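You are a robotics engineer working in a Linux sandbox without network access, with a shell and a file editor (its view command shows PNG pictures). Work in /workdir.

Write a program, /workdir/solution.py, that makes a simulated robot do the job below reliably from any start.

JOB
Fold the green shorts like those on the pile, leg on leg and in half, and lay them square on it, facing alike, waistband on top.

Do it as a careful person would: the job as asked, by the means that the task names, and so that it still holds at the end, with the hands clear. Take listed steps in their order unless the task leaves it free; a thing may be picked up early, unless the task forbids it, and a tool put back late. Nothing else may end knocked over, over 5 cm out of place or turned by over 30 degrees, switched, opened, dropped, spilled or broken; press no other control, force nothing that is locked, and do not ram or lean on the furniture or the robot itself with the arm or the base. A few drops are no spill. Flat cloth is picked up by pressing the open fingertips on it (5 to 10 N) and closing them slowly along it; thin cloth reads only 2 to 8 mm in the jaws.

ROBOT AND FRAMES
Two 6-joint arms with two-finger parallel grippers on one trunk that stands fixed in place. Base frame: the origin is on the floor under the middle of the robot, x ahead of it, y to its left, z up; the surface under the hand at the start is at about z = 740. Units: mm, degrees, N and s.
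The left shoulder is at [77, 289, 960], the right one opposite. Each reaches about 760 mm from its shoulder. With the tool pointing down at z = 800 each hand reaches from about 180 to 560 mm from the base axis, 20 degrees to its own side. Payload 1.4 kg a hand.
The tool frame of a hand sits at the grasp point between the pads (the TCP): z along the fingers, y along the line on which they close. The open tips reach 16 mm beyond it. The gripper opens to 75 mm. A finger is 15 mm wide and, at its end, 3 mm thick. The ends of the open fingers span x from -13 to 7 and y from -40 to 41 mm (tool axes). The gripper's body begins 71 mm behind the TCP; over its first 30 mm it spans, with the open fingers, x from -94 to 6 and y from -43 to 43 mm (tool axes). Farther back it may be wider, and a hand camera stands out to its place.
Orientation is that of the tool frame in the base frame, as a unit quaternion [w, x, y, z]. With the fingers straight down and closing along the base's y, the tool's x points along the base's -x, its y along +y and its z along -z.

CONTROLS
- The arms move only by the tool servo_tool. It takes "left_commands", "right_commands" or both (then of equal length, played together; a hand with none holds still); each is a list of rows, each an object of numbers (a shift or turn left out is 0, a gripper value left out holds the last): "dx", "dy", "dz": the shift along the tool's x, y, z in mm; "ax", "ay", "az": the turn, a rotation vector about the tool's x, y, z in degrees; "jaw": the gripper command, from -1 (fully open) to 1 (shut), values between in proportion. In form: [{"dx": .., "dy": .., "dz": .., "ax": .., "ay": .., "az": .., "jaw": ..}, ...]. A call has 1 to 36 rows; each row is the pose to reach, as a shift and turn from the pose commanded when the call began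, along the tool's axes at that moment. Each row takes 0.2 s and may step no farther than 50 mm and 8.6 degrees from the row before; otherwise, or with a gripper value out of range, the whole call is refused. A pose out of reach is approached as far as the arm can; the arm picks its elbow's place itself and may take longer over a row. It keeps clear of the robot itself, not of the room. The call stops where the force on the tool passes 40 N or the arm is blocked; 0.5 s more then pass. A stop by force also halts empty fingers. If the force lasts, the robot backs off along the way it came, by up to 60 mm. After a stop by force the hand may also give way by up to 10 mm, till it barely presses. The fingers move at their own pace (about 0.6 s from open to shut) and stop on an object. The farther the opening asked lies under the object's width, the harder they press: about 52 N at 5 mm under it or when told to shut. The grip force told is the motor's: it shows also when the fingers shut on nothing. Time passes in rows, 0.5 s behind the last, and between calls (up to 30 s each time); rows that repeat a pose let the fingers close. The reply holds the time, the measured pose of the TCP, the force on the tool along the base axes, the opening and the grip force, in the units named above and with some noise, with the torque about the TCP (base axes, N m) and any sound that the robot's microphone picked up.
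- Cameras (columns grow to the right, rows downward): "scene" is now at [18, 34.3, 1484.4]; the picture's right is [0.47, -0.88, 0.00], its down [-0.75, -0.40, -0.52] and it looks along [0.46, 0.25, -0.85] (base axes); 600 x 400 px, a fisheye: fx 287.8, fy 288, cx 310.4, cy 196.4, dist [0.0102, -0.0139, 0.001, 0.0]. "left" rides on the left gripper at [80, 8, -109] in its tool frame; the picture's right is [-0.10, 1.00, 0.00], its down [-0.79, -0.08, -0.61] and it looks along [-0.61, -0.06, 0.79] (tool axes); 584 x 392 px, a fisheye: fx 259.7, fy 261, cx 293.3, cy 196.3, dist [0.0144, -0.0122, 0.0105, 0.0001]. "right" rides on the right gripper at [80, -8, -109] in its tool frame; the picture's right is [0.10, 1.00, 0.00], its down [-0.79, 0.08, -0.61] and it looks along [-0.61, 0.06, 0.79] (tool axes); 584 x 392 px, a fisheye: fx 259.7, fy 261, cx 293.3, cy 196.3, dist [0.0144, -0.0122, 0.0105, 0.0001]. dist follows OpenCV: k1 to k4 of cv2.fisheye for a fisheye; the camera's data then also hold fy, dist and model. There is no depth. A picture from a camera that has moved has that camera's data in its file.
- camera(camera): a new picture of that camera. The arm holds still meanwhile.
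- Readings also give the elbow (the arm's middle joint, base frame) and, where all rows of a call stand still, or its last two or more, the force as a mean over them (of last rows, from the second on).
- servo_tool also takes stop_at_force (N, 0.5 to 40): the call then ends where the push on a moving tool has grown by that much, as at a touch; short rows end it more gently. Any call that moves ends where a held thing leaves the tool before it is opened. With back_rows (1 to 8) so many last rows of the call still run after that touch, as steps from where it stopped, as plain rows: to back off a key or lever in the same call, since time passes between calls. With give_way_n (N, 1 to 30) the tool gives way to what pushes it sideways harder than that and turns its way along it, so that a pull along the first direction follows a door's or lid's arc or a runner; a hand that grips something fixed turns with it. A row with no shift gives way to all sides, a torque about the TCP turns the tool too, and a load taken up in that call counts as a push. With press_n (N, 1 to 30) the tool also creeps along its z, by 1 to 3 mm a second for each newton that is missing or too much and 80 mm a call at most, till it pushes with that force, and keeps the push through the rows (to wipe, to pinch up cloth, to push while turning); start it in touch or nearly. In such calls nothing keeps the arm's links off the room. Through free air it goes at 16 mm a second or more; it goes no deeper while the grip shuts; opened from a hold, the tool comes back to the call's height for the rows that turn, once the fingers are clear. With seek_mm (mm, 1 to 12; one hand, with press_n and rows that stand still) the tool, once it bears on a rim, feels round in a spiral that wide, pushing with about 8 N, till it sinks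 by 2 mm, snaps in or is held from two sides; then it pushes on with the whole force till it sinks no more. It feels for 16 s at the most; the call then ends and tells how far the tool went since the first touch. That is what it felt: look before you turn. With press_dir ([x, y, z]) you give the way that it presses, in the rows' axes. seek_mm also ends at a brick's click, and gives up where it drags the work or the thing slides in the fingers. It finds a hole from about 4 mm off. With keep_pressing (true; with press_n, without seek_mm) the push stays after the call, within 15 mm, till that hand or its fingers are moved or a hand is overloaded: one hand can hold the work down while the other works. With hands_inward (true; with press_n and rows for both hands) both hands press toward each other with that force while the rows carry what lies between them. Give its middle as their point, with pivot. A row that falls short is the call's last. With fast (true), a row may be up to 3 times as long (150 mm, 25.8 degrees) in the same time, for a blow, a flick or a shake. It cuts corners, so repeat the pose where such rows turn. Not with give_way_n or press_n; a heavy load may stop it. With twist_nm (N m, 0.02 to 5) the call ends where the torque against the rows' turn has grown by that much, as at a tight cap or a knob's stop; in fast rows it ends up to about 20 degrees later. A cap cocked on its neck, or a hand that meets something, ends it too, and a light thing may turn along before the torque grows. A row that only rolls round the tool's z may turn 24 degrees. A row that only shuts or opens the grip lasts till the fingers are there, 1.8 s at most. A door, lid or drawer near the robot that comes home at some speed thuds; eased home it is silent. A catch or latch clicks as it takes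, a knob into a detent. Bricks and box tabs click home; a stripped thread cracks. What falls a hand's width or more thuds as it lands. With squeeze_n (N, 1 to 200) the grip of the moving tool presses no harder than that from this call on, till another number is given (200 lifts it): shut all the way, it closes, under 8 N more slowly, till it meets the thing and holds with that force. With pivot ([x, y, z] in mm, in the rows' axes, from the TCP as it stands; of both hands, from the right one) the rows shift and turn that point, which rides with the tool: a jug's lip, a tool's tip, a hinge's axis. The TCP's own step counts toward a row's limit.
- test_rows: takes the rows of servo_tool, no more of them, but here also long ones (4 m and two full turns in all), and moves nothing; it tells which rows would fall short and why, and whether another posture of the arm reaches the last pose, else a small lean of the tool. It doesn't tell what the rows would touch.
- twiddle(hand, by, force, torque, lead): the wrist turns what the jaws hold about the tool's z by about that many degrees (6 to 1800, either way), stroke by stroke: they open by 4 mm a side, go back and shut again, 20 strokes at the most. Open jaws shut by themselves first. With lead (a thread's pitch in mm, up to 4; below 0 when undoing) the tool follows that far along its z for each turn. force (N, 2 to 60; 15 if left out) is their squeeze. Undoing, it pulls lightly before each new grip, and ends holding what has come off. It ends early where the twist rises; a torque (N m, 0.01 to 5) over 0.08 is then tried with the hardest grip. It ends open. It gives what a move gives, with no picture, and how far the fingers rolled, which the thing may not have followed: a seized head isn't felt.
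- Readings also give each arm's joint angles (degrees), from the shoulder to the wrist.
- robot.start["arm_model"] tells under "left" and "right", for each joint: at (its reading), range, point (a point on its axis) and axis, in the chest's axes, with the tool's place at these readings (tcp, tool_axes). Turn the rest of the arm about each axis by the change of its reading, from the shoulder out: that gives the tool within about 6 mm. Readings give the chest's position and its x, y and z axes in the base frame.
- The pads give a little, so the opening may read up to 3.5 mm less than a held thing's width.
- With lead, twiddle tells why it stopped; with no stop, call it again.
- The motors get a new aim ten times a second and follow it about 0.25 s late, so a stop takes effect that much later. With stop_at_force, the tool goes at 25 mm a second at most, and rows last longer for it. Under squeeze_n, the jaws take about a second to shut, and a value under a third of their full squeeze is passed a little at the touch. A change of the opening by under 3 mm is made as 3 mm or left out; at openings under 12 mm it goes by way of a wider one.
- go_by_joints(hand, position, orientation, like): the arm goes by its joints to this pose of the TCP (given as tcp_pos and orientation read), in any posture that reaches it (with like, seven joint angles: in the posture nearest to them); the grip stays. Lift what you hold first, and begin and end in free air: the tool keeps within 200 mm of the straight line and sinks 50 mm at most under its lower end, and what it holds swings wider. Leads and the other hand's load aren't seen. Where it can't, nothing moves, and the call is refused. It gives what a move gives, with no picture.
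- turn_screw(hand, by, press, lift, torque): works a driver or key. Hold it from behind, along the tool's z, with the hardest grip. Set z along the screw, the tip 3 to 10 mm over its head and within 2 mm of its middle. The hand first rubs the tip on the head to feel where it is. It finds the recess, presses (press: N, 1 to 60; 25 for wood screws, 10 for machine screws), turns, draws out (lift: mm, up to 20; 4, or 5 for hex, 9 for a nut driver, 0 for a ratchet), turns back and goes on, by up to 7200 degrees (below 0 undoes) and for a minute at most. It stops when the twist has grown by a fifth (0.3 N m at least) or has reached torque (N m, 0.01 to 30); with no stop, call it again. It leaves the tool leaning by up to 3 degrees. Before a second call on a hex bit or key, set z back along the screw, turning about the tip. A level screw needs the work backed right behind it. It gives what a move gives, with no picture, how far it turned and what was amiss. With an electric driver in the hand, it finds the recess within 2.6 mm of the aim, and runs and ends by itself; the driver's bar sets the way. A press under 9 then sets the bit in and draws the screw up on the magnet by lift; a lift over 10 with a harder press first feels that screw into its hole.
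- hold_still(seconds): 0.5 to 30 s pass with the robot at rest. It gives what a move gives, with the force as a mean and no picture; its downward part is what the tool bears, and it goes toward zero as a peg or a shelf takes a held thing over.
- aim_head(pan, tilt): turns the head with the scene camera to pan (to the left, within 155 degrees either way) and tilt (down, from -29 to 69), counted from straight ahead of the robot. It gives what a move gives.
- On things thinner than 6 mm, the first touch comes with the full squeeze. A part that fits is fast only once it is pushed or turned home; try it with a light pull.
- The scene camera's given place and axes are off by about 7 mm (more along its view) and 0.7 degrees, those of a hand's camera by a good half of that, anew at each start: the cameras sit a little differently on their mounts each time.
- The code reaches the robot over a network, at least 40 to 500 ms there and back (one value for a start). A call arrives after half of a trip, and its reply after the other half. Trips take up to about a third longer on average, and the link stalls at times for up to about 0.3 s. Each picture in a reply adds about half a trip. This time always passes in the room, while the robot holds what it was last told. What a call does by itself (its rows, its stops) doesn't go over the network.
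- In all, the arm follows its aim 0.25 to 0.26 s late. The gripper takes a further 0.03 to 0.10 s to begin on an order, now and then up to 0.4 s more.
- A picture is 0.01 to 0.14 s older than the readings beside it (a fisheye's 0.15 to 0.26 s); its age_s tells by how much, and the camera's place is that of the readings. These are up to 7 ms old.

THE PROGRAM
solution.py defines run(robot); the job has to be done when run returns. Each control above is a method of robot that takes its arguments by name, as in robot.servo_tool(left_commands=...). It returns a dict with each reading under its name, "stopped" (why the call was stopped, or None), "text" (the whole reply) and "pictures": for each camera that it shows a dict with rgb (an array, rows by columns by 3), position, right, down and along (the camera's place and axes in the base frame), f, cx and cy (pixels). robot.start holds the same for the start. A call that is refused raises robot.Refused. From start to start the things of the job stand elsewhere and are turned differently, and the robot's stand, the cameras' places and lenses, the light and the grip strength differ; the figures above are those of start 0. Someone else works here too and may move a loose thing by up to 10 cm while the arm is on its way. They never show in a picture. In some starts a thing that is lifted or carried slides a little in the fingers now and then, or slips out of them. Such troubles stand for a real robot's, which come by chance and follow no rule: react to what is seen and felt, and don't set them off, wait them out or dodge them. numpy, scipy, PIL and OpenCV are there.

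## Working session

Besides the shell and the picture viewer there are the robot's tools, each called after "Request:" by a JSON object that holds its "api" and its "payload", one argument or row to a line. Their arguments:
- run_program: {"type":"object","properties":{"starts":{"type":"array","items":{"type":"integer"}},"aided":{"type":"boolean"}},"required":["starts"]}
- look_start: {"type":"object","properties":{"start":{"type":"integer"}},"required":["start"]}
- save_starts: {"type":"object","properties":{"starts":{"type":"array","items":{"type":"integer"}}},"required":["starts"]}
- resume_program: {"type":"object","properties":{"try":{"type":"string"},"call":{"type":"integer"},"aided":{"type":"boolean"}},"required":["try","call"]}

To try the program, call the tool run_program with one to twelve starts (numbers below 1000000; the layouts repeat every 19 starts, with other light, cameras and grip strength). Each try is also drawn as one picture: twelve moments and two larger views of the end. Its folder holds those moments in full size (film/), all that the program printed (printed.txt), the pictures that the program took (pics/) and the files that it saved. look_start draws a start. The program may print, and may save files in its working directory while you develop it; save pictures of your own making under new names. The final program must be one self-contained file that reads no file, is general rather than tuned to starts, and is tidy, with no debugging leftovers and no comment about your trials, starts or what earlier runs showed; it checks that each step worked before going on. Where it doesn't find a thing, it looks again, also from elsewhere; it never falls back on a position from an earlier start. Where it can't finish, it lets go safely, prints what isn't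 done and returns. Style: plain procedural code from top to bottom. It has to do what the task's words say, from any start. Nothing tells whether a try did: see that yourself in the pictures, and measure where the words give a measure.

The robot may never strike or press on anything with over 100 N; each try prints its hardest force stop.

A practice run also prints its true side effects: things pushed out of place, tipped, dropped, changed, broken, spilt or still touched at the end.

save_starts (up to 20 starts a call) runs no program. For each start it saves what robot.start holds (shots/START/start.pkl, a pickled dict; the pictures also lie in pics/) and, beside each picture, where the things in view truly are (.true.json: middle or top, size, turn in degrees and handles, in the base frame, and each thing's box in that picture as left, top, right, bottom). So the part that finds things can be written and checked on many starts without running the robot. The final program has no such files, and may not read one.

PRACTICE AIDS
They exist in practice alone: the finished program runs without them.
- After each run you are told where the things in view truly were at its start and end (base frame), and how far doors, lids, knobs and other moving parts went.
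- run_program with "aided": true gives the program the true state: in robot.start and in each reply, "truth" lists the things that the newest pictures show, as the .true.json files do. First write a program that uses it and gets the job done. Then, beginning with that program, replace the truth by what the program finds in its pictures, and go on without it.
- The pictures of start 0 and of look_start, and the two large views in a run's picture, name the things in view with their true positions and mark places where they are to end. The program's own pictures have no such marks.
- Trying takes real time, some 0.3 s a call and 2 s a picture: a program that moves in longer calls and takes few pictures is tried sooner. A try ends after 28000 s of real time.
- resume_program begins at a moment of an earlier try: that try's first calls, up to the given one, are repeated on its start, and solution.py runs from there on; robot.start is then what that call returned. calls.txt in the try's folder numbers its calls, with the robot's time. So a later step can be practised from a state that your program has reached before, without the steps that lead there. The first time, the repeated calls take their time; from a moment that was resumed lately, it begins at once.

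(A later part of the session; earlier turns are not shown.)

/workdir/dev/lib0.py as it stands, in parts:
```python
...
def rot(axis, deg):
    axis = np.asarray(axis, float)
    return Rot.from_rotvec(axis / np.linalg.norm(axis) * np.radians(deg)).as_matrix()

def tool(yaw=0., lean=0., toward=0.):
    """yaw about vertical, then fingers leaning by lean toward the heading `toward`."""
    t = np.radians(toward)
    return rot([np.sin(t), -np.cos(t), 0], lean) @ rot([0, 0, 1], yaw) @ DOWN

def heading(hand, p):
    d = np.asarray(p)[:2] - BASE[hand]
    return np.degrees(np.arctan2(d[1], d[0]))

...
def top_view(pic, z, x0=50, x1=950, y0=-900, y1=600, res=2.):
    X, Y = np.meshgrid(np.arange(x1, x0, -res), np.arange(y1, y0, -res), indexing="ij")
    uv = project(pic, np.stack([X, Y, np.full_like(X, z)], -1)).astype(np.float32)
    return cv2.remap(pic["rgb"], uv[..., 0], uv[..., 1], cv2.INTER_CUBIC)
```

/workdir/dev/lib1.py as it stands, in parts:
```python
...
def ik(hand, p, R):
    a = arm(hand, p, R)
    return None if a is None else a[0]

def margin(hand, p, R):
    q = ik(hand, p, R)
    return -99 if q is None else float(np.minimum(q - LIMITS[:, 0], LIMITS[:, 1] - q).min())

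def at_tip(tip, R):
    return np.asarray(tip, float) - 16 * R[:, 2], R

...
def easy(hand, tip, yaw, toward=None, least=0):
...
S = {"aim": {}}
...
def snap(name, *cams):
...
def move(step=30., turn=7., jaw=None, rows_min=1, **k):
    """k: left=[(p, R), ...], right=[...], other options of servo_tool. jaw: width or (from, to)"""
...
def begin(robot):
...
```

View /workdir/dev/a.png

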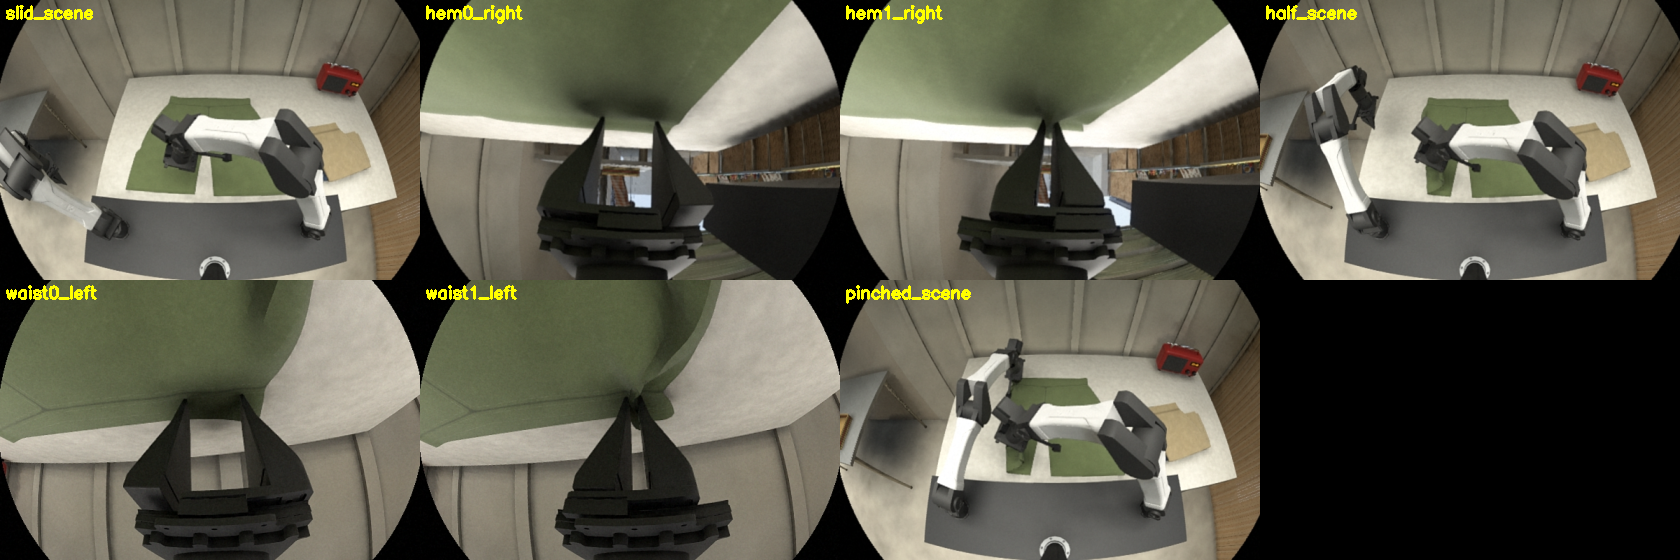

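```bash
cd /workdir; ls; ls dev runs; cat dev/lib0.py; cat dev/lib1.py
```

```text
dev
pics
runs
shots
solution.py
start0
dev:
a.png
b.png
c.png
e1.py
e2.py
e3.py
e4.py
e5.py
kin.py
lib0.py
lib1.py
m_right.png
m_scene.png
mk.py
montage.py
show.py
t.py
v1.py
v2.py

runs:
002_start1
003_start0
004_start0
005_start0
006_start17
007_start0
008_start1
008_start10
008_start11
008_start12
008_start13
008_start14
008_start2
008_start3
008_start5
008_start7
008_start8
008_start9
009_start0
010_start0
011_start0
import time, pickle
import numpy as np, cv2
from scipy.spatial.transform import Rotation as Rot

BASE = {"left": np.array([60., 300.]), "right": np.array([60., -300.])}
DOWN = np.diag([-1., 1., -1.])

def rot(axis, deg):
    axis = np.asarray(axis, float)
    return Rot.from_rotvec(axis / np.linalg.norm(axis) * np.radians(deg)).as_matrix()

def tool(yaw=0., lean=0., toward=0.):
    """yaw about vertical, then fingers leaning by lean toward the heading `toward`."""
    t = np.radians(toward)
    return rot([np.sin(t), -np.cos(t), 0], lean) @ rot([0, 0, 1], yaw) @ DOWN

def heading(hand, p):
    d = np.asarray(p)[:2] - BASE[hand]
    return np.degrees(np.arctan2(d[1], d[0]))

def pose(r, hand):
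    w, x, y, z = r[hand + "_orientation"]
    return np.array(r[hand + "_tcp_pos"], float), Rot.from_quat([x, y, z, w]).as_matrix()

def quat(R):
    x, y, z, w = Rot.from_matrix(R).as_quat()
    return [float(w), float(x), float(y), float(z)]

def project(pic, P):
    d = np.asarray(P, float) - pic["position"]
    x, y, z = d @ pic["right"], d @ pic["down"], d @ pic["along"]
    r = np.hypot(x, y) + 1e-9
    t = np.arctan2(r, z)
    k = pic["dist"]
    td = t * (1 + k[0] * t**2 + k[1] * t**4 + k[2] * t**6 + k[3] * t**8)
    return np.stack([pic["cx"] + pic["f"] * td * x / r, pic["cy"] + pic["fy"] * td * y / r], -1)

def rays(pic, uv):
    uv = np.asarray(uv, float)
    a, b = (uv[..., 0] - pic["cx"]) / pic["f"], (uv[..., 1] - pic["cy"]) / pic["fy"]
    td = np.hypot(a, b) + 1e-9
    t = td.copy(); k = pic["dist"]
    for _ in range(8):
        t = td / (1 + k[0] * t**2 + k[1] * t**4 + k[2] * t**6 + k[3] * t**8)
    s = np.sin(t) / td
    return (a * s)[..., None] * pic["right"] + (b * s)[..., None] * pic["down"] + np.cos(t)[..., None] * pic["along"]

def on_plane(pic, uv, z):
    d = rays(pic, uv)
    return pic["position"] + d * ((z - pic["position"][2]) / d[..., 2])[..., None]

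def top_view(pic, z, x0=50, x1=950, y0=-900, y1=600, res=2.):
    X, Y = np.meshgrid(np.arange(x1, x0, -res), np.arange(y1, y0, -res), indexing="ij")
    uv = project(pic, np.stack([X, Y, np.full_like(X, z)], -1)).astype(np.float32)
    return cv2.remap(pic["rgb"], uv[..., 0], uv[..., 1], cv2.INTER_CUBIC)

UP = np.array([0., 0., 1.])
TABLE = 740.
HANDS = ("left", "right")
LIMITS = np.array([[-148, 173], [-88, 118], [16, 175], [-88, 88], [2, 178], [-118, 118]], float)
STIFF = np.array([80, 80, 80, 10, 10, 10]) * 1000.

def arm(hand, p, R):
    """joint angles, points on the axes, axes"""
    W = np.asarray(p, float) - 166.3 * R[:, 2] - 44 * R[:, 0]
    az = np.arctan2(W[1] - BASE[hand][1], W[0] - BASE[hand][0])
    u, v = np.array([np.cos(az), np.sin(az), 0]), np.array([-np.sin(az), np.cos(az), 0])
    z = R[:, 2]
    lean = np.arctan2(z @ u, -z[2])
    d = np.sin(lean) * u - np.cos(lean) * UP
    J = W - 74 * d
    rho, h = (J[:2] - BASE[hand]) @ u[:2] - 20, J[2] - 960
    L = np.hypot(rho, h)
    if L > 516 or L < 40:
        return None
    q2 = 90 - np.degrees(np.arctan2(h, rho) + np.arccos(np.clip((264**2 + L**2 - 252.24**2) / (2 * 264 * L), -1, 1)))
    q3 = 193.76 - np.degrees(np.arccos(np.clip((264**2 + 252.24**2 - L**2) / (2 * 264 * 252.24), -1, 1)))
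    q4 = 180 - np.degrees(lean) - q2 - q3
    q5 = 90 + np.degrees(np.arcsin(np.clip(z @ v, -1, 1)))
    x0 = np.cross(v, d)
    q6 = -np.degrees(np.arctan2(R[:, 0] @ np.cross(z, x0), R[:, 0] @ x0))
    foot = np.array([*BASE[hand], 960.])
    sh = foot + 20 * u
    el = sh + 264 * (np.sin(np.radians(q2)) * u + np.cos(np.radians(q2)) * UP)
    return (np.array([np.degrees(az) * (-1 if hand == "left" else 1), q2, q3, q4, q5, q6]),
            np.array([foot, sh, el, J, W, W]), np.array([UP, v, v, v, x0, z]))

def ik(hand, p, R):
    a = arm(hand, p, R)
    return None if a is None else a[0]

def margin(hand, p, R):
    q = ik(hand, p, R)
    return -99 if q is None else float(np.minimum(q - LIMITS[:, 0], LIMITS[:, 1] - q).min())

def at_tip(tip, R):
    return np.asarray(tip, float) - 16 * R[:, 2], R

def loaded(hand, pR, force):
    """command that makes the tips at pose pR push with `force`"""
    p, R = pR
    _, pts, ax = arm(hand, p, R)
    give = np.einsum("ij,ij->i", ax, np.cross(p + 16 * R[:, 2] - pts, force)) / STIFF
    return p + give @ np.cross(ax, p - pts), Rot.from_rotvec(give @ ax).as_matrix() @ R

def easy(hand, tip, yaw, toward=None, least=0):
    toward = heading(hand, tip) if toward is None else toward
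    for lean in range(least, 100, 2):
        x = at_tip(tip, tool(yaw, lean, toward))
        q = ik(hand, *x)
        if q is not None and margin(hand, *x) > 5 and q[2] > 40:
            return x
    print("  !! no lean for", hand, tip, yaw)
    return at_tip(tip, tool(yaw, 45, toward))

def unit(deg):
    return np.array([np.cos(np.radians(deg)), np.sin(np.radians(deg)), 0.])

S = {"aim": {}}
LOG = {}

def note(r):
    S["r"] = r
    return r

def tip_of(hand):
    p, R = pose(S["r"], hand)
    return p + 16 * R[:, 2]

def brief(r, hand):
    p, R = pose(r, hand)
    return f"{hand} tip={(p + 16 * R[:, 2]).round(1)} lean={np.degrees(np.arccos(-R[2,2])):.0f} F={r[hand+'_force']} w={r[hand+'_width']} g={r[hand+'_grip_force']} t={r['clock']} {r['stopped'] or ''}"

def snap(name, *cams):
    for cam in cams:
        r = S["robot"].camera(camera=cam)
        r["reading"] = {k: v for k, v in S["r"].items() if k not in ("pictures", "text")}
        LOG[name + "_" + cam] = r
        for t in r.get("truth", []):
            S["truth"][t["name"]] = t
            if t["name"].startswith("green") and cam == cams[0]:
                print("  TRUTH", name, {k: np.array(v).astype(int).tolist() for k, v in t.items() if k in ("own_corners", "neck", "top_z", "centre")})
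    pickle.dump(LOG, open("log.pkl", "wb"))
    return r

def move(step=30., turn=7., jaw=None, rows_min=1, **k):
    """k: left=[(p, R), ...], right=[...], other options of servo_tool. jaw: width or (from, to)"""
    ways = {h: k.pop(h) for h in HANDS if h in k}
    ways = {h: [S["aim"][h]] + [(np.asarray(p, float), R) for p, R in w] for h, w in ways.items()}
    dense = {h: [] for h in ways}
    for i in range(len(next(iter(ways.values()))) - 1):
        n = rows_min
        for w in ways.values():
            n = max(n, int(np.ceil(np.linalg.norm(w[i + 1][0] - w[i][0]) / step)),
                    int(np.ceil(np.degrees(Rot.from_matrix(w[i][1].T @ w[i + 1][1]).magnitude()) / turn)))
        for h, w in ways.items():
            rv = Rot.from_matrix(w[i][1].T @ w[i + 1][1]).as_rotvec()
            dense[h] += [(w[i][0] + (w[i + 1][0] - w[i][0]) * f, w[i][1] @ Rot.from_rotvec(rv * f).as_matrix()) for f in np.arange(1, n + 1) / n]
    for h in dense:
        m = [margin(h, *x) for x in dense[h]]
        if min(m) < 0:
            print("  !! out of reach", h, np.round(m))
    N = len(next(iter(dense.values())))
    jaws = None if jaw is None else np.linspace(*jaw, N + 1)[1:] if isinstance(jaw, tuple) else np.full(N, jaw)
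    for a in range(0, N, 36):
        cmds = {}
        for h in ways:
            p0, R0 = S["aim"][h]
            rows = []
            for i, (p, R) in enumerate(dense[h][a:a + 36]):
                d = R0.T @ (p - p0); rv = Rot.from_matrix(R0.T @ R).as_rotvec(degrees=True)
                row = dict(zip(("dx", "dy", "dz", "ax", "ay", "az"), map(float, [*d, *rv])))
                if jaw is not None:
                    row["jaw"] = jaw_of(jaws[a + i])
                rows.append(row)
            cmds[h + "_commands"] = rows
            S["aim"][h] = dense[h][a:a + 36][-1]
        t = time.time()
        r = note(S["robot"].servo_tool(**cmds, **k))
        for h in ways:
            print("move", brief(r, h), "err", (pose(r, h)[0] - S["aim"][h][0]).round(1), f"[{time.time()-t:.0f}s]")
        if r["stopped"]:
            for h in ways:
                S["aim"][h] = pose(r, h)
            break
    S.setdefault("aims", {})[r["clock"]] = dict(S["aim"])
    pickle.dump(S["aims"], open("aims.pkl", "wb"))
    return r

def go(hand, p, R, **k):
    r = note(S["robot"].go_by_joints(hand=hand, position=[float(v) for v in p], orientation=quat(R), **k))
    S["aim"][hand] = (np.asarray(p, float), R)
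    print("go", brief(r, hand))
    return r

def jaw_of(width):
    return float(np.clip(1 - 2 * width / 75, -1, 1))

def begin(robot):
    S["robot"] = robot
    note(robot.start)
    S["truth"] = {t["name"]: t for t in robot.start.get("truth", [])}
    np.set_printoptions(suppress=True, precision=1)
    if robot.start.get("clock", 0) == 0:
        for h in HANDS:
            S["aim"][h] = (pose(robot.start, h)[0] + 6 * UP, DOWN)
    else:
        S["aim"] = {h: (np.array(p), np.array(R)) for h, (p, R) in AIM.items()}

def raised(x, dz):
    return x[0] + dz * UP, x[1]

def park():
    move(left=[at_tip((330, 330, 940), tool(5)), at_tip((220, 540, 950), tool(55))],
         right=[at_tip((330, -330, 940), tool(-5)), at_tip((180, -540, 950), tool(-60))], step=48, turn=8)

def true_pose():
    c = np.array(S["truth"]["green shorts"]["own_corners"]); c[:, 2] = TABLE
    hem, waist = (c[0] + c[1]) / 2, (c[2] + c[3]) / 2
    th = np.degrees(np.arctan2(*(waist - hem)[1::-1]))
    return hem + 207 * unit(th), th, c

def slide(K0, th0, K1, th1, spots, force=5):
    def at(f, F=0, dz=0):
        K, th = K0 + (K1 - K0) * f, th0 + (th1 - th0) * f
        out = {}
        for h, (a, l) in spots.items():
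            tip = K + a * unit(th) + l * unit(th + 90)
            out[h] = raised(loaded(h, easy(h, tip + 2 * UP, th), -F * UP), dz)
        return out
    move(**{h: [x] for h, x in at(0, 0, 35).items()}, step=45, jaw=0)
    w = [at(f, force) for f in np.linspace(0, 1, 4)]
    move(**{h: [w[0][h]] + [x[h] for x in w] + [w[-1][h], at(1)[h], at(1, 0, 50)[h]] for h in spots}, step=25)

def pinch(spec, width=40, force=7, name="pinch"):
    """spec: hand -> (tip, yaw, shift during closing)"""
    x = {h: easy(h, t + 2 * UP, yaw, yaw) for h, (t, yaw, s) in spec.items()}
    move(**{h: [raised(x[h], 30)] for h in x}, step=45, jaw=width)
    move(**{h: [loaded(h, x[h], -force * UP)] for h in x}, step=15)
    snap(name + "0", *x)
    x = {h: (x[h][0] + spec[h][2], x[h][1]) for h in x}
    move(**{h: [loaded(h, x[h], -force * UP)] for h in x}, rows_min=5, jaw=(width, 0))
    snap(name + "1", *x)
    return x
```

```bash
cd /workdir; cat dev/e5.py; cat dev/mk.py; cat dev/show.py; cat runs/011_start0/calls.txt; cat runs/011_start0/printed.txt
```

```text
def run(robot):
    begin(robot)
    robot.aim_head(pan=0, tilt=58)
    K, th, c = true_pose()
    slide(K, th, np.array([412, 50, TABLE]), 0, {"left": (-70, 220), "right": (-70, -220)})
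    move(left=[at_tip((330, 400, 880), tool(20)), at_tip((180, 560, 900), tool(60))], right=[at_tip((330, -100, 860), tool(30)), at_tip((280, 100, 840), tool(90, 20, 90))], step=48)
    snap("slid", "scene")
    K, th, c = true_pose()
    print(K, th)
    hem = c[0] + 32 * unit(th) + 25 * unit(th - 90)
    waist = c[3] + 35 * unit(th - 180) + 32 * unit(th - 90)
    x = pinch({"right": (hem, 90, 20 * unit(0))}, name="hem")["right"]
    move(right=[raised(x, 40), at_tip((290, 140, 850), tool(80, 35, 80))], left=[S["aim"]["left"], easy("left", (450, 420, 850), 10)], step=35)
    snap("half", "scene")
    move(left=[easy("left", waist + 60 * UP, 0, 0)], step=45)
    x = pinch({"left": (waist, 0, 20 * unit(-90))}, name="waist")
    snap("pinched", "scene")
# mk.py EXP [RUN CALL]: builds solution.py; with RUN and CALL, embeds the commanded poses at that call
import sys,glob,pickle,re
src=open('dev/lib0.py').read()+open('dev/lib1.py').read()
if len(sys.argv)>2:
    run=sorted(glob.glob(f'runs/{sys.argv[2]}*'))[0]
    t=[float(l.split()[1]) for l in open(run+'/calls.txt') if l.split()[0]==sys.argv[3]][0]
    aims=pickle.load(open(run+'/aims.pkl','rb'))
    k=max(c for c in aims if c<=t+0.11)
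    print('aim of', k, 'for', t, run)
    src+='\nAIM = '+repr({h:(p.tolist(),R.tolist()) for h,(p,R) in aims[k].items()})+'\n'
open('solution.py','w').write(src+open(f'dev/{sys.argv[1]}.py').read())
import sys,glob,pickle,os,numpy as np,cv2
# usage: show.py RUN [cols] [scale] [filter]
run=sorted(glob.glob(f'runs/{int(sys.argv[1]):03d}_*'))[0]
cols=int(sys.argv[2]) if len(sys.argv)>2 else 3
sc=float(sys.argv[3]) if len(sys.argv)>3 else 1
flt=sys.argv[4].split(',') if len(sys.argv)>4 else ['']
log=pickle.load(open(run+'/log.pkl','rb'))
ims=[]
for k,r in log.items():
    if not any(f in k for f in flt): continue
    for c,p in r['pictures'].items():
        im=cv2.resize(p['rgb'][...,::-1],(int(600*sc),int(400*sc)),interpolation=cv2.INTER_AREA if sc<1 else cv2.INTER_CUBIC)
        cv2.putText(im,k,(5,18),0,0.55,(0,255,255),2); ims.append(im)
while len(ims)%cols: ims.append(np.zeros_like(ims[0]))
cv2.imwrite('dev/a.png',np.vstack([np.hstack(ims[i:i+cols]) for i in range(0,len(ims),cols)]))
1 1.5 s aim_head
2 3.5 s servo_tool
3 6.2 s servo_tool
4 9.8 s servo_tool
5 10.2 s camera
6 12.4 s servo_tool
7 14.6 s servo_tool
8 15.1 s camera
9 17.0 s servo_tool
10 17.3 s camera
11 20.9 s servo_tool
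12 21.2 s camera
13 23.7 s servo_tool
14 24.7 s servo_tool
15 26.7 s servo_tool
16 27.0 s camera
17 28.9 s servo_tool
18 29.2 s camera
19 29.7 s camera
move left tip=[381.6 234.  773.4] lean=1 F=[-0.4, 0.2, 1.6] w=0.0 g=29.9 t=3.5  err [ 6.6 -5.2 -3.6] [3s]
move right tip=[ 352.5 -194.1  773.7] lean=2 F=[0.0, 0.9, 0.6] w=0.0 g=39.9 t=3.5  err [ 2.3  5.5 -3.3] [3s]
move left tip=[341.  260.4 779.9] lean=2 F=[1.6, -0.5, -1.3] w=0.0 g=30.2 t=6.2  err [ -0.9  -9.1 -12.1] [38s]
move right tip=[ 342.3 -173.1  778.6] lean=1 F=[0.1, -0.3, -1.3] w=0.0 g=39.8 t=6.2  err [  0.2  -3.  -13.4] [38s]
move left tip=[180.8 559.9 885.6] lean=1 F=[-1.1, -2.0, -0.5] w=0.0 g=29.7 t=9.8  err [  0.5   0.1 -14.4] [7s]
move right tip=[280.   96.  840.3] lean=21 F=[-1.7, -2.8, 0.1] w=0.0 g=40.5 t=9.8  err [-0.2 -4.1  0.3] [7s]
  TRUTH slid {'centre': [454, 32, 742], 'top_z': 757, 'own_corners': [[227, 356, 743], [210, -279, 744], [687, -176, 746], [701, 218, 750]], 'neck': [694, 23, 742]}
[425.4  30.9 740. ] -2.1077261932218727
move right tip=[261.9 334.1 780.2] lean=46 F=[-2.0, -6.1, 0.7] w=40.0 g=0.1 t=12.4  err [3.5 4.  7.9] [3s]
move right tip=[262.7 338.  756.9] lean=45 F=[-2.0, -5.4, 11.8] w=40.0 g=0.2 t=14.6  err [15.6 46.6 75.2] [20s]
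  TRUTH hem0 {'centre': [453, 36, 742], 'top_z': 757, 'own_corners': [[234, 370, 743], [210, -278, 745], [683, -173, 745], [701, 217, 750]], 'neck': [692, 25, 742]}
move right tip=[275.5 342.  756.9] lean=46 F=[-2.0, -4.7, 11.0] w=6.0 g=6.2 t=17.0  err [ 9.5 49.5 75.8] [30s]
  TRUTH hem1 {'centre': [449, 42, 742], 'top_z': 757, 'own_corners': [[244, 366, 742], [210, -275, 745], [679, -166, 745], [696, 226, 750]], 'neck': [688, 32, 742]}
move left tip=[453.7 416.3 841.8] lean=2 F=[-4.7, -1.7, -0.6] w=0.0 g=30.4 t=20.9  err [ 3.3 -3.4 -8.2] [39s]
move right tip=[289.  147.4 841.4] lean=36 F=[1.4, 1.6, -0.8] w=6.0 g=5.2 t=20.9  err [-1.   7.1 -8.8] [39s]
  TRUTH half {'centre': [449, 23, 749], 'top_z': 841, 'own_corners': [[270, 168, 798], [210, -275, 745], [679, -166, 745], [691, 228, 751]], 'neck': [688, 33, 742]}
move left tip=[663.4 188.  798.7] lean=34 F=[-4.9, 1.4, 0.7] w=0.0 g=30.3 t=23.7  err [-1.5  1.2 -1.4] [16s]
move left tip=[668.8 187.3 771. ] lean=33 F=[-5.5, 1.3, 1.2] w=40.0 g=0.0 t=24.7  err [ 3.7  0.3 -1.2] [6s]
move left tip=[665.9 185.8 749.6] lean=31 F=[-1.7, 0.9, 11.7] w=39.8 g=0.1 t=26.7  err [35.1 -7.1 54.3] [12s]
  TRUTH waist0 {'centre': [450, 23, 749], 'top_z': 842, 'own_corners': [[270, 168, 798], [210, -274, 744], [679, -166, 745], [692, 227, 750]], 'neck': [689, 31, 742]}
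move left tip=[669.  173.7 749.5] lean=32 F=[-4.9, 2.6, 11.4] w=7.0 g=15.5 t=28.9  err [37.7 -0.4 54.5] [15s]
  TRUTH waist1 {'centre': [454, 23, 750], 'top_z': 842, 'own_corners': [[271, 168, 798], [207, -270, 745], [688, -161, 745], [688, 212, 750]], 'neck': [693, 36, 742]}
  TRUTH pinched {'centre': [454, 23, 750], 'top_z': 842, 'own_corners': [[271, 168, 798], [207, -270, 745], [688, -161, 745], [688, 212, 750]], 'neck': [693, 36, 742]}
```

View /workdir/start0/pics/000_scene.png

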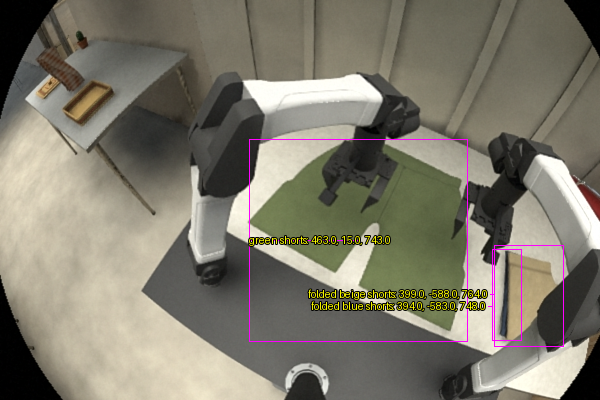

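```bash
cd /workdir; python3 dev/show.py 11 3 0.8; cat > dev/t.py <<'E'
import pickle,sys,numpy as np,cv2
exec(open('dev/lib0.py').read())
ims=[]
for s in (1,5,9,13):
    log=pickle.load(open(f'runs/008_start{s}/log.pkl','rb'))
    r=log['p-30_58_scene']; pic=r['pictures']['scene']
    ims.append(top_view(pic,760,100,900,-950,500,2.)[...,::-1])
    print(s,[ {k:v for k,v in t.items()} for t in r['truth'] if 'beige' in t['name']])
cv2.imwrite('dev/b.png',np.vstack([np.hstack(ims[:2]),np.hstack(ims[2:])]))
E
python3 dev/t.py
```

```text
1 [{'name': 'folded beige shorts', 'centre': [385.0, -619.0, 764.0], 'size': [317.0, 278.0, 16.0], 'yaw': -82.0, 'tilt': 0, 'foot_top_z': [756.0, 772.0]}]
5 [{'name': 'folded beige shorts', 'centre': [426.0, -542.0, 764.0], 'size': [317.0, 278.0, 16.0], 'yaw': -103.0, 'tilt': 0, 'foot_top_z': [756.0, 772.0]}]
9 [{'name': 'folded beige shorts', 'centre': [405.0, -728.0, 764.0], 'size': [317.0, 278.0, 16.0], 'yaw': -64.0, 'tilt': 0, 'foot_top_z': [756.0, 772.0]}]
13 [{'name': 'folded beige shorts', 'centre': [364.0, -491.0, 764.0], 'size': [317.0, 278.0, 16.0], 'yaw': -112.0, 'tilt': 0, 'foot_top_z': [756.0, 772.0]}]
```

View /workdir/dev/a.png

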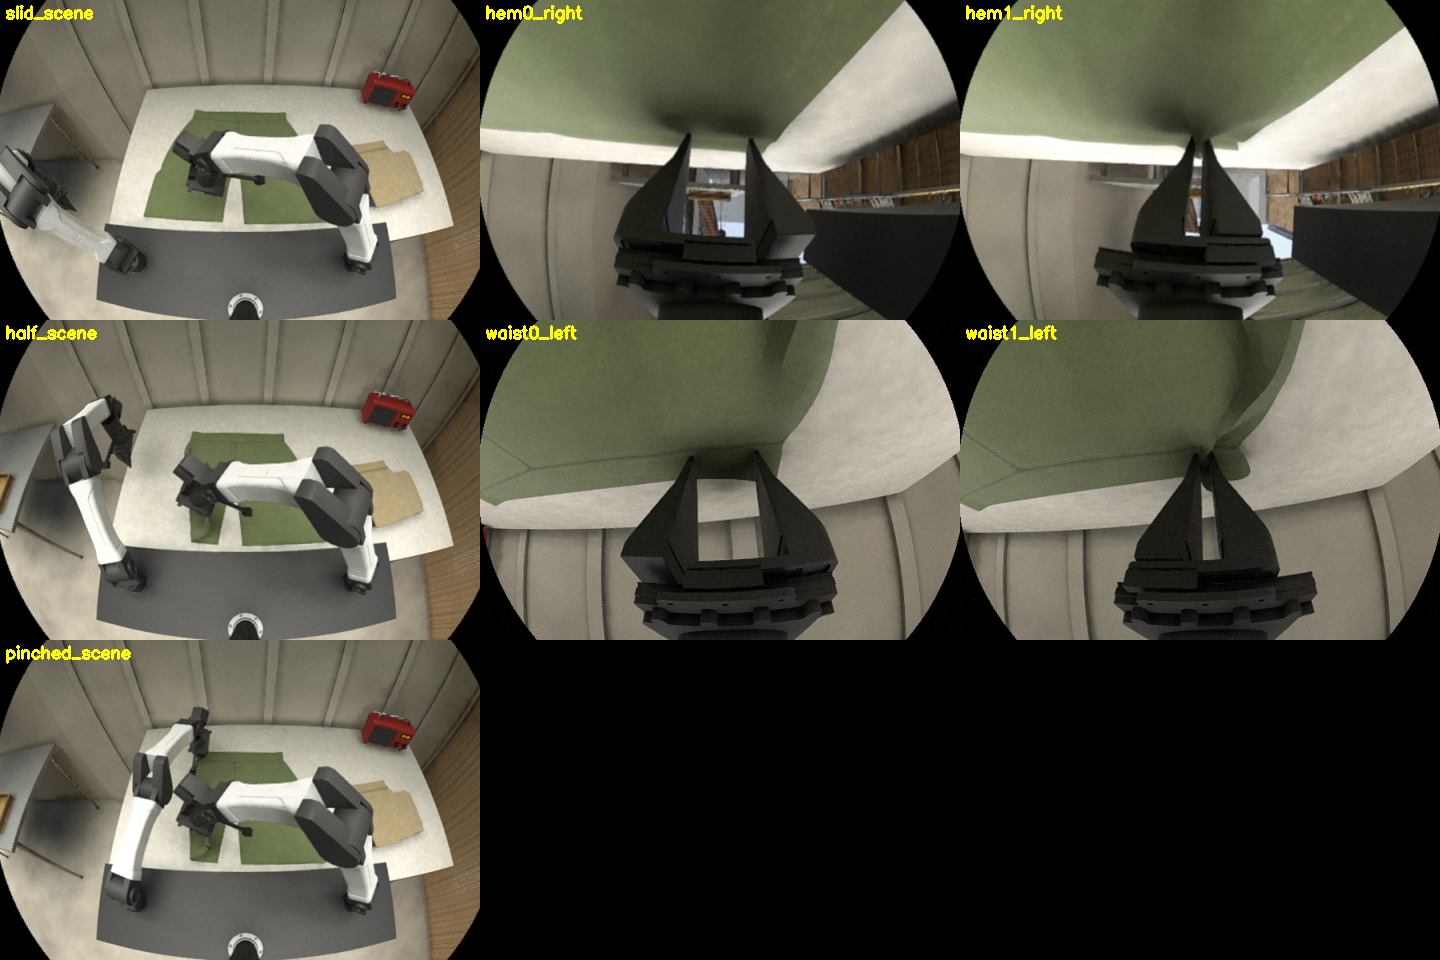

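View /workdir/dev/b.png

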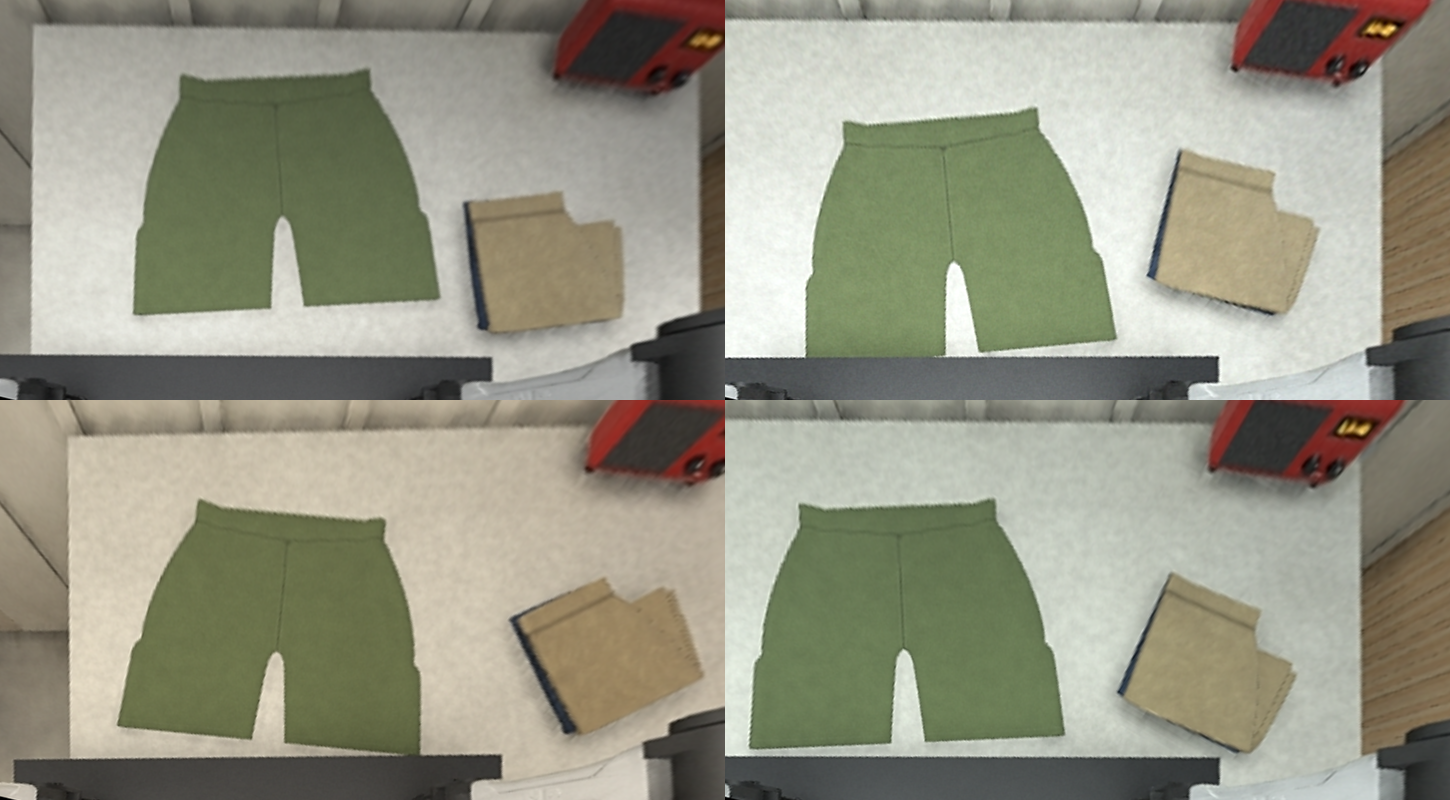

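```bash
cd /workdir; cat > dev/t.py <<'E'
exec(open('dev/lib0.py').read()+open('dev/lib1.py').read())
np.set_printoptions(suppress=True,precision=0)
def rolled(lean,toward,roll):
    return tool(toward,lean,toward)@rot([0,0,1],roll)
for tip in [(665,-125,770),(665,-110,800),(665,-60,860),(665,30,890),(640,-100,770)]:
    h=heading('left',tip)
    for roll in (0,45,90,-45,-90,115,-115):
        for lean in range(0,100,2):
            x=at_tip(tip,rolled(lean,h,roll)); q=ik('left',*x)
            if q is not None and margin('left',*x)>2 and q[2]>28:
                print(tip,roll,lean,q, 'cam z',(x[0]+x[1]@[80,8,-109])[2].round());break
for tip,y,l,t in [((255,60,950),50,25,70),((240,-80,940),20,15,60),((238,-190,850),0,25,90),((240,-245,765),0,35,90),((240,-245,765),0,50,90),((240,-245,765),20,50,90),((240,-245,765),45,50,90)]:
    x=at_tip(tip,tool(y,l,t)); print(tip,y,l,t,ik('right',*x),margin('right',*x), 'cam',(x[0]+x[1]@[80,-8,-109]))
E
python3 dev/t.py
```

```text
(665, -125, 770) 0 64 [35. 85. 32. -1. 90.  0.] cam z 753.0
(665, -125, 770) 45 62 [ 38.  86.  31.   1.  93. -44.] cam z 784.0
(665, -125, 770) 90 56 [ 39.  87.  31.   6.  94. -88.] cam z 847.0
(665, -125, 770) -45 62 [32. 86. 31.  1. 87. 44.] cam z 774.0
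(665, -125, 770) -90 56 [31. 87. 31.  6. 86. 88.] cam z 833.0
(665, -125, 770) 115 52 [  39.   86.   32.   10.   93. -113.] cam z 879.0
(665, -125, 770) -115 52 [ 31.  86.  32.  10.  87. 113.] cam z 868.0
(665, -110, 800) 0 60 [34. 81. 30.  9. 90. -0.] cam z 793.0
(665, -110, 800) 45 58 [ 37.  82.  30.  10.  93. -43.] cam z 823.0
(665, -110, 800) 90 52 [ 38.  82.  31.  15.  93. -87.] cam z 883.0
(665, -110, 800) -45 58 [31. 82. 30. 10. 87. 43.] cam z 813.0
(665, -110, 800) -90 52 [30. 82. 31. 15. 87. 87.] cam z 871.0
(665, -110, 800) 115 48 [  38.   81.   33.   18.   93. -112.] cam z 914.0
(665, -110, 800) -115 48 [ 30.  81.  33.  18.  87. 112.] cam z 903.0
(665, -60, 860) 0 54 [31. 71. 32. 23. 90. -0.] cam z 869.0
(665, -60, 860) 45 52 [ 34.  71.  33.  24.  92. -43.] cam z 897.0
(665, -60, 860) 90 46 [ 35.  71.  35.  28.  93. -87.] cam z 953.0
(665, -60, 860) -45 52 [28. 71. 33. 24. 88. 43.] cam z 888.0
(665, -60, 860) -90 46 [26. 71. 35. 28. 87. 87.] cam z 941.0
(665, -60, 860) 115 42 [  35.   70.   36.   32.   93. -112.] cam z 980.0
(665, -60, 860) -115 42 [ 27.  70.  36.  32.  87. 112.] cam z 971.0
(665, 30, 890) 0 46 [24. 64. 34. 36. 90. -0.] cam z 919.0
(665, 30, 890) 45 44 [ 27.  63.  36.  36.  92. -43.] cam z 945.0
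(665, 30, 890) 90 38 [ 29.  63.  39.  41.  93. -86.] cam z 993.0
(665, 30, 890) -45 44 [21. 63. 36. 36. 88. 43.] cam z 937.0
(665, 30, 890) -90 38 [19. 63. 39. 41. 87. 86.] cam z 984.0
(665, 30, 890) 115 32 [  28.   67.   30.   52.   92. -111.] cam z 1018.0
(665, 30, 890) -115 32 [ 20.  67.  30.  52.  88. 111.] cam z 1010.0
(640, -100, 770) 0 52 [35. 81. 32. 15. 90. -0.] cam z 784.0
(640, -100, 770) 45 50 [ 38.  81.  33.  16.  92. -43.] cam z 811.0
(640, -100, 770) 90 44 [ 39.  81.  34.  21.  93. -87.] cam z 865.0
(640, -100, 770) -45 50 [32. 81. 33. 16. 88. 43.] cam z 803.0
(640, -100, 770) -90 44 [30. 81. 34. 21. 87. 87.] cam z 854.0
(640, -100, 770) 115 40 [  39.   80.   35.   25.   93. -112.] cam z 892.0
(640, -100, 770) -115 40 [ 31.  80.  35.  25.  87. 112.] cam z 883.0
(255, 60, 950) 50 25 70 [58. 15. 92. 48. 95. -9.] 39.58340243978634 cam [ 194.  -49. 1030.]
(240, -80, 940) 20 15 60 [ 44.  -3. 113.  56.  94. -25.] 32.42370074150905 cam [ 153. -141. 1044.]
(238, -190, 850) 0 25 90 [  8.  -3. 139.  40. 115.  -9.] 35.963305081614806 cam [ 158. -250.  960.]
(240, -245, 765) 0 35 90 [-12.  21. 143.  25. 124.  15.] 32.16456794544516 cam [ 160. -323.  863.]
(240, -245, 765) 0 50 90 [-21.  33. 136.  33. 136.  30.] 38.703951003877506 cam [ 160. -346.  839.]
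(240, -245, 765) 20 50 90 [-19.  30. 138.  33. 137.  48.] 36.62708631393494 cam [ 168. -363.  819.]
(240, -245, 765) 45 50 90 [-17.  25. 142.  33. 137.  70.] 33.03717926718889 cam [ 189. -381.  798.]
```

```bash
cd /workdir; cat >> dev/lib1.py <<'E'

def rolled(hand, tip, roll, least=0):
    h = heading(hand, tip)
    for lean in range(least, 100, 2):
        x = at_tip(tip, tool(h, lean, h) @ rot([0, 0, 1], roll))
        q = ik(hand, *x)
        if q is not None and margin(hand, *x) > 3 and q[2] > 30:
            return x
    print("  !! no lean for", hand, tip, roll)
    return x
E
cat > dev/e6.py <<'E'

def run(robot):
    begin(robot)
    move(left=[easy("left", (669, 174, 752), 0, 0), easy("left", (668, 160, 800), 0, 0)], right=[S["aim"]["right"], at_tip((270, 120, 920), tool(70, 30, 75))], step=35, jaw=0)
    snap("a", "scene")
    move(left=[rolled("left", (665, 100, 865), 20), rolled("left", (665, 30, 890), 45)], right=[at_tip((255, 30, 975), tool(55, 25, 70)), at_tip((245, -70, 960), tool(45, 20, 70))], step=35)
    snap("b", "scene")
    move(left=[rolled("left", (665, -60, 860), 75), rolled("left", (665, -120, 785), 90)], right=[at_tip((245, -180, 880), tool(40, 20, 90)), at_tip((245, -240, 780), tool(40, 30, 90))], step=35)
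    snap("c", "scene", "left", "right")
    move(left=[S["aim"]["left"], rolled("left", (665, -145, 800), 90)], right=[S["aim"]["right"], at_tip((245, -280, 790), tool(40, 30, 90))], jaw=30, rows_min=2)
    move(left=[rolled("left", (640, -120, 870), 90), rolled("left", (500, 150, 930), 0), at_tip((300, 450, 920), tool(30))], right=[at_tip((255, -300, 880), tool(40, 10, 90)), at_tip((300, -400, 930), tool(0)), at_tip((250, -520, 930), tool(-40))], step=48)
    snap("d", "scene")
E
python3 dev/mk.py e6 011 19
```

```text
aim of 28.9 for 29.7 runs/011_start0
```

Request:
{"api": "resume_program", "payload": {
  "try": "011_start0",
  "call": 19,
  "aided": true
}}

```text
start 0: the program ran to its end; ended at 48 s after 11 calls; force stops 0; side effects: none; picture: runs/012_start0/film.png
truly, at the start (base frame, mm): green shorts middle [463.0, 15.0, 743.0], its own corners (two of the hem, then the upper outer ends) [[242.0, 344.0, 746.0], [209.0, -289.0, 746.0], [694.0, -196.0, 747.0], [714.0, 197.0, 751.0]], the middle of its top edge [705.0, 2.0, 742.0], 100% lying open; folded beige shorts middle [399.0, -588.0, 764.0], turned -78.0 degrees; folded blue shorts middle [394.0, -583.0, 748.0], turned -81.0 degrees
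truly, at the end (base frame, mm): green shorts middle [456.0, -114.0, 748.0], its own corners (two of the hem, then the upper outer ends) [[241.0, -204.0, 761.0], [207.0, -268.0, 743.0], [690.0, -167.0, 745.0], [673.0, -142.0, 798.0]], the middle of its top edge [694.0, -11.0, 763.0], 48% lying open; folded beige shorts middle [399.0, -588.0, 764.0], turned -78.0 degrees; folded blue shorts middle [394.0, -583.0, 748.0], turned -81.0 degrees
move left tip=[663.6 159.1 778.8] lean=34 F=[-2.0, -1.0, -0.5] w=5.7 g=8.3 t=31.6  err [ -4.   -0.8 -20.9] [12s]
move right tip=[275.7 119.2 907.6] lean=31 F=[1.4, 0.0, -1.4] w=6.0 g=5.6 t=31.6  err [  5.5  -0.9 -12.5] [12s]
  TRUTH a {'centre': [453, 10, 763], 'top_z': 911, 'own_corners': [[264, 141, 865], [207, -268, 744], [689, -162, 745], [677, 196, 762]], 'neck': [694, 35, 742]}
move left tip=[647.4  22.4 861.8] lean=40 F=[-0.9, -0.9, 0.5] w=6.0 g=9.8 t=35.0  err [-16.7  -7.3 -27.5] [18s]
move right tip=[264.6 -59.3 958.1] lean=24 F=[4.4, 2.3, -1.3] w=3.1 g=52.0 t=35.0  err [18.4 10.  -2.3] [18s]
  TRUTH b {'centre': [450, -52, 788], 'top_z': 961, 'own_corners': [[273, -29, 926], [207, -268, 744], [689, -161, 745], [672, 34, 868]], 'neck': [691, 37, 742]}
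move left tip=[ 652.3 -137.   780.1] lean=55 F=[-4.8, 0.0, -0.2] w=5.7 g=9.1 t=38.4  err [-12.  -16.3  -4.7] [17s]
move right tip=[ 281.9 -238.   777.9] lean=32 F=[2.1, 1.6, 1.4] w=3.1 g=52.0 t=38.4  err [35.2  1.7 -2.4] [17s]
  TRUTH c {'centre': [457, -113, 749], 'top_z': 792, 'own_corners': [[285, -195, 756], [206, -268, 743], [690, -167, 745], [669, -150, 792]], 'neck': [694, -12, 762]}
move left tip=[ 668.2 -147.3  807.4] lean=63 F=[-5.0, 5.5, 2.2] w=29.9 g=0.2 t=41.4  err [ 3.2 -2.1  7.1] [13s]
move right tip=[ 247.6 -275.6  781.8] lean=31 F=[-1.7, 0.7, -0.5] w=30.2 g=0.0 t=41.4  err [ 2.4  4.1 -8.4] [13s]
move left tip=[302.8 449.5 900.7] lean=1 F=[0.6, -0.9, -0.1] w=29.9 g=0.1 t=47.6  err [  2.9  -0.2 -19.3] [18s]
move right tip=[ 251.2 -516.9  917.7] lean=1 F=[-0.6, 2.0, -0.3] w=30.2 g=0.2 t=47.6  err [  0.9   2.9 -12.3] [18s]
  TRUTH d {'centre': [456, -114, 748], 'top_z': 798, 'own_corners': [[241, -204, 761], [207, -268, 743], [690, -167, 745], [673, -142, 798]], 'neck': [694, -11, 763]}
```

```bash
cd /workdir; python3 dev/show.py 12 3 0.9; cat > dev/top.py <<'E'
import sys,glob,pickle
exec(open('dev/lib0.py').read())
# usage: top.py RUN keys
run=sorted(glob.glob(f'runs/{int(sys.argv[1]):03d}_*'))[int(sys.argv[3]) if len(sys.argv)>3 else 0]
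log=pickle.load(open(run+'/log.pkl','rb'))
ims=[]
for k in sys.argv[2].split(','):
    im=top_view(log[k+'_scene']['pictures']['scene'],750,120,800,-900,400,1.6)[...,::-1].copy()
    cv2.putText(im,k,(5,18),0,0.55,(0,255,255),2); ims.append(im)
if len(ims)%2 and len(ims)>1: ims.append(0*ims[0])
cv2.imwrite('dev/b.png',np.vstack([np.hstack(ims[i:i+2]) for i in range(0,len(ims),2)]))
E
python3 dev/top.py 12 d
```

```text
(no output)
```

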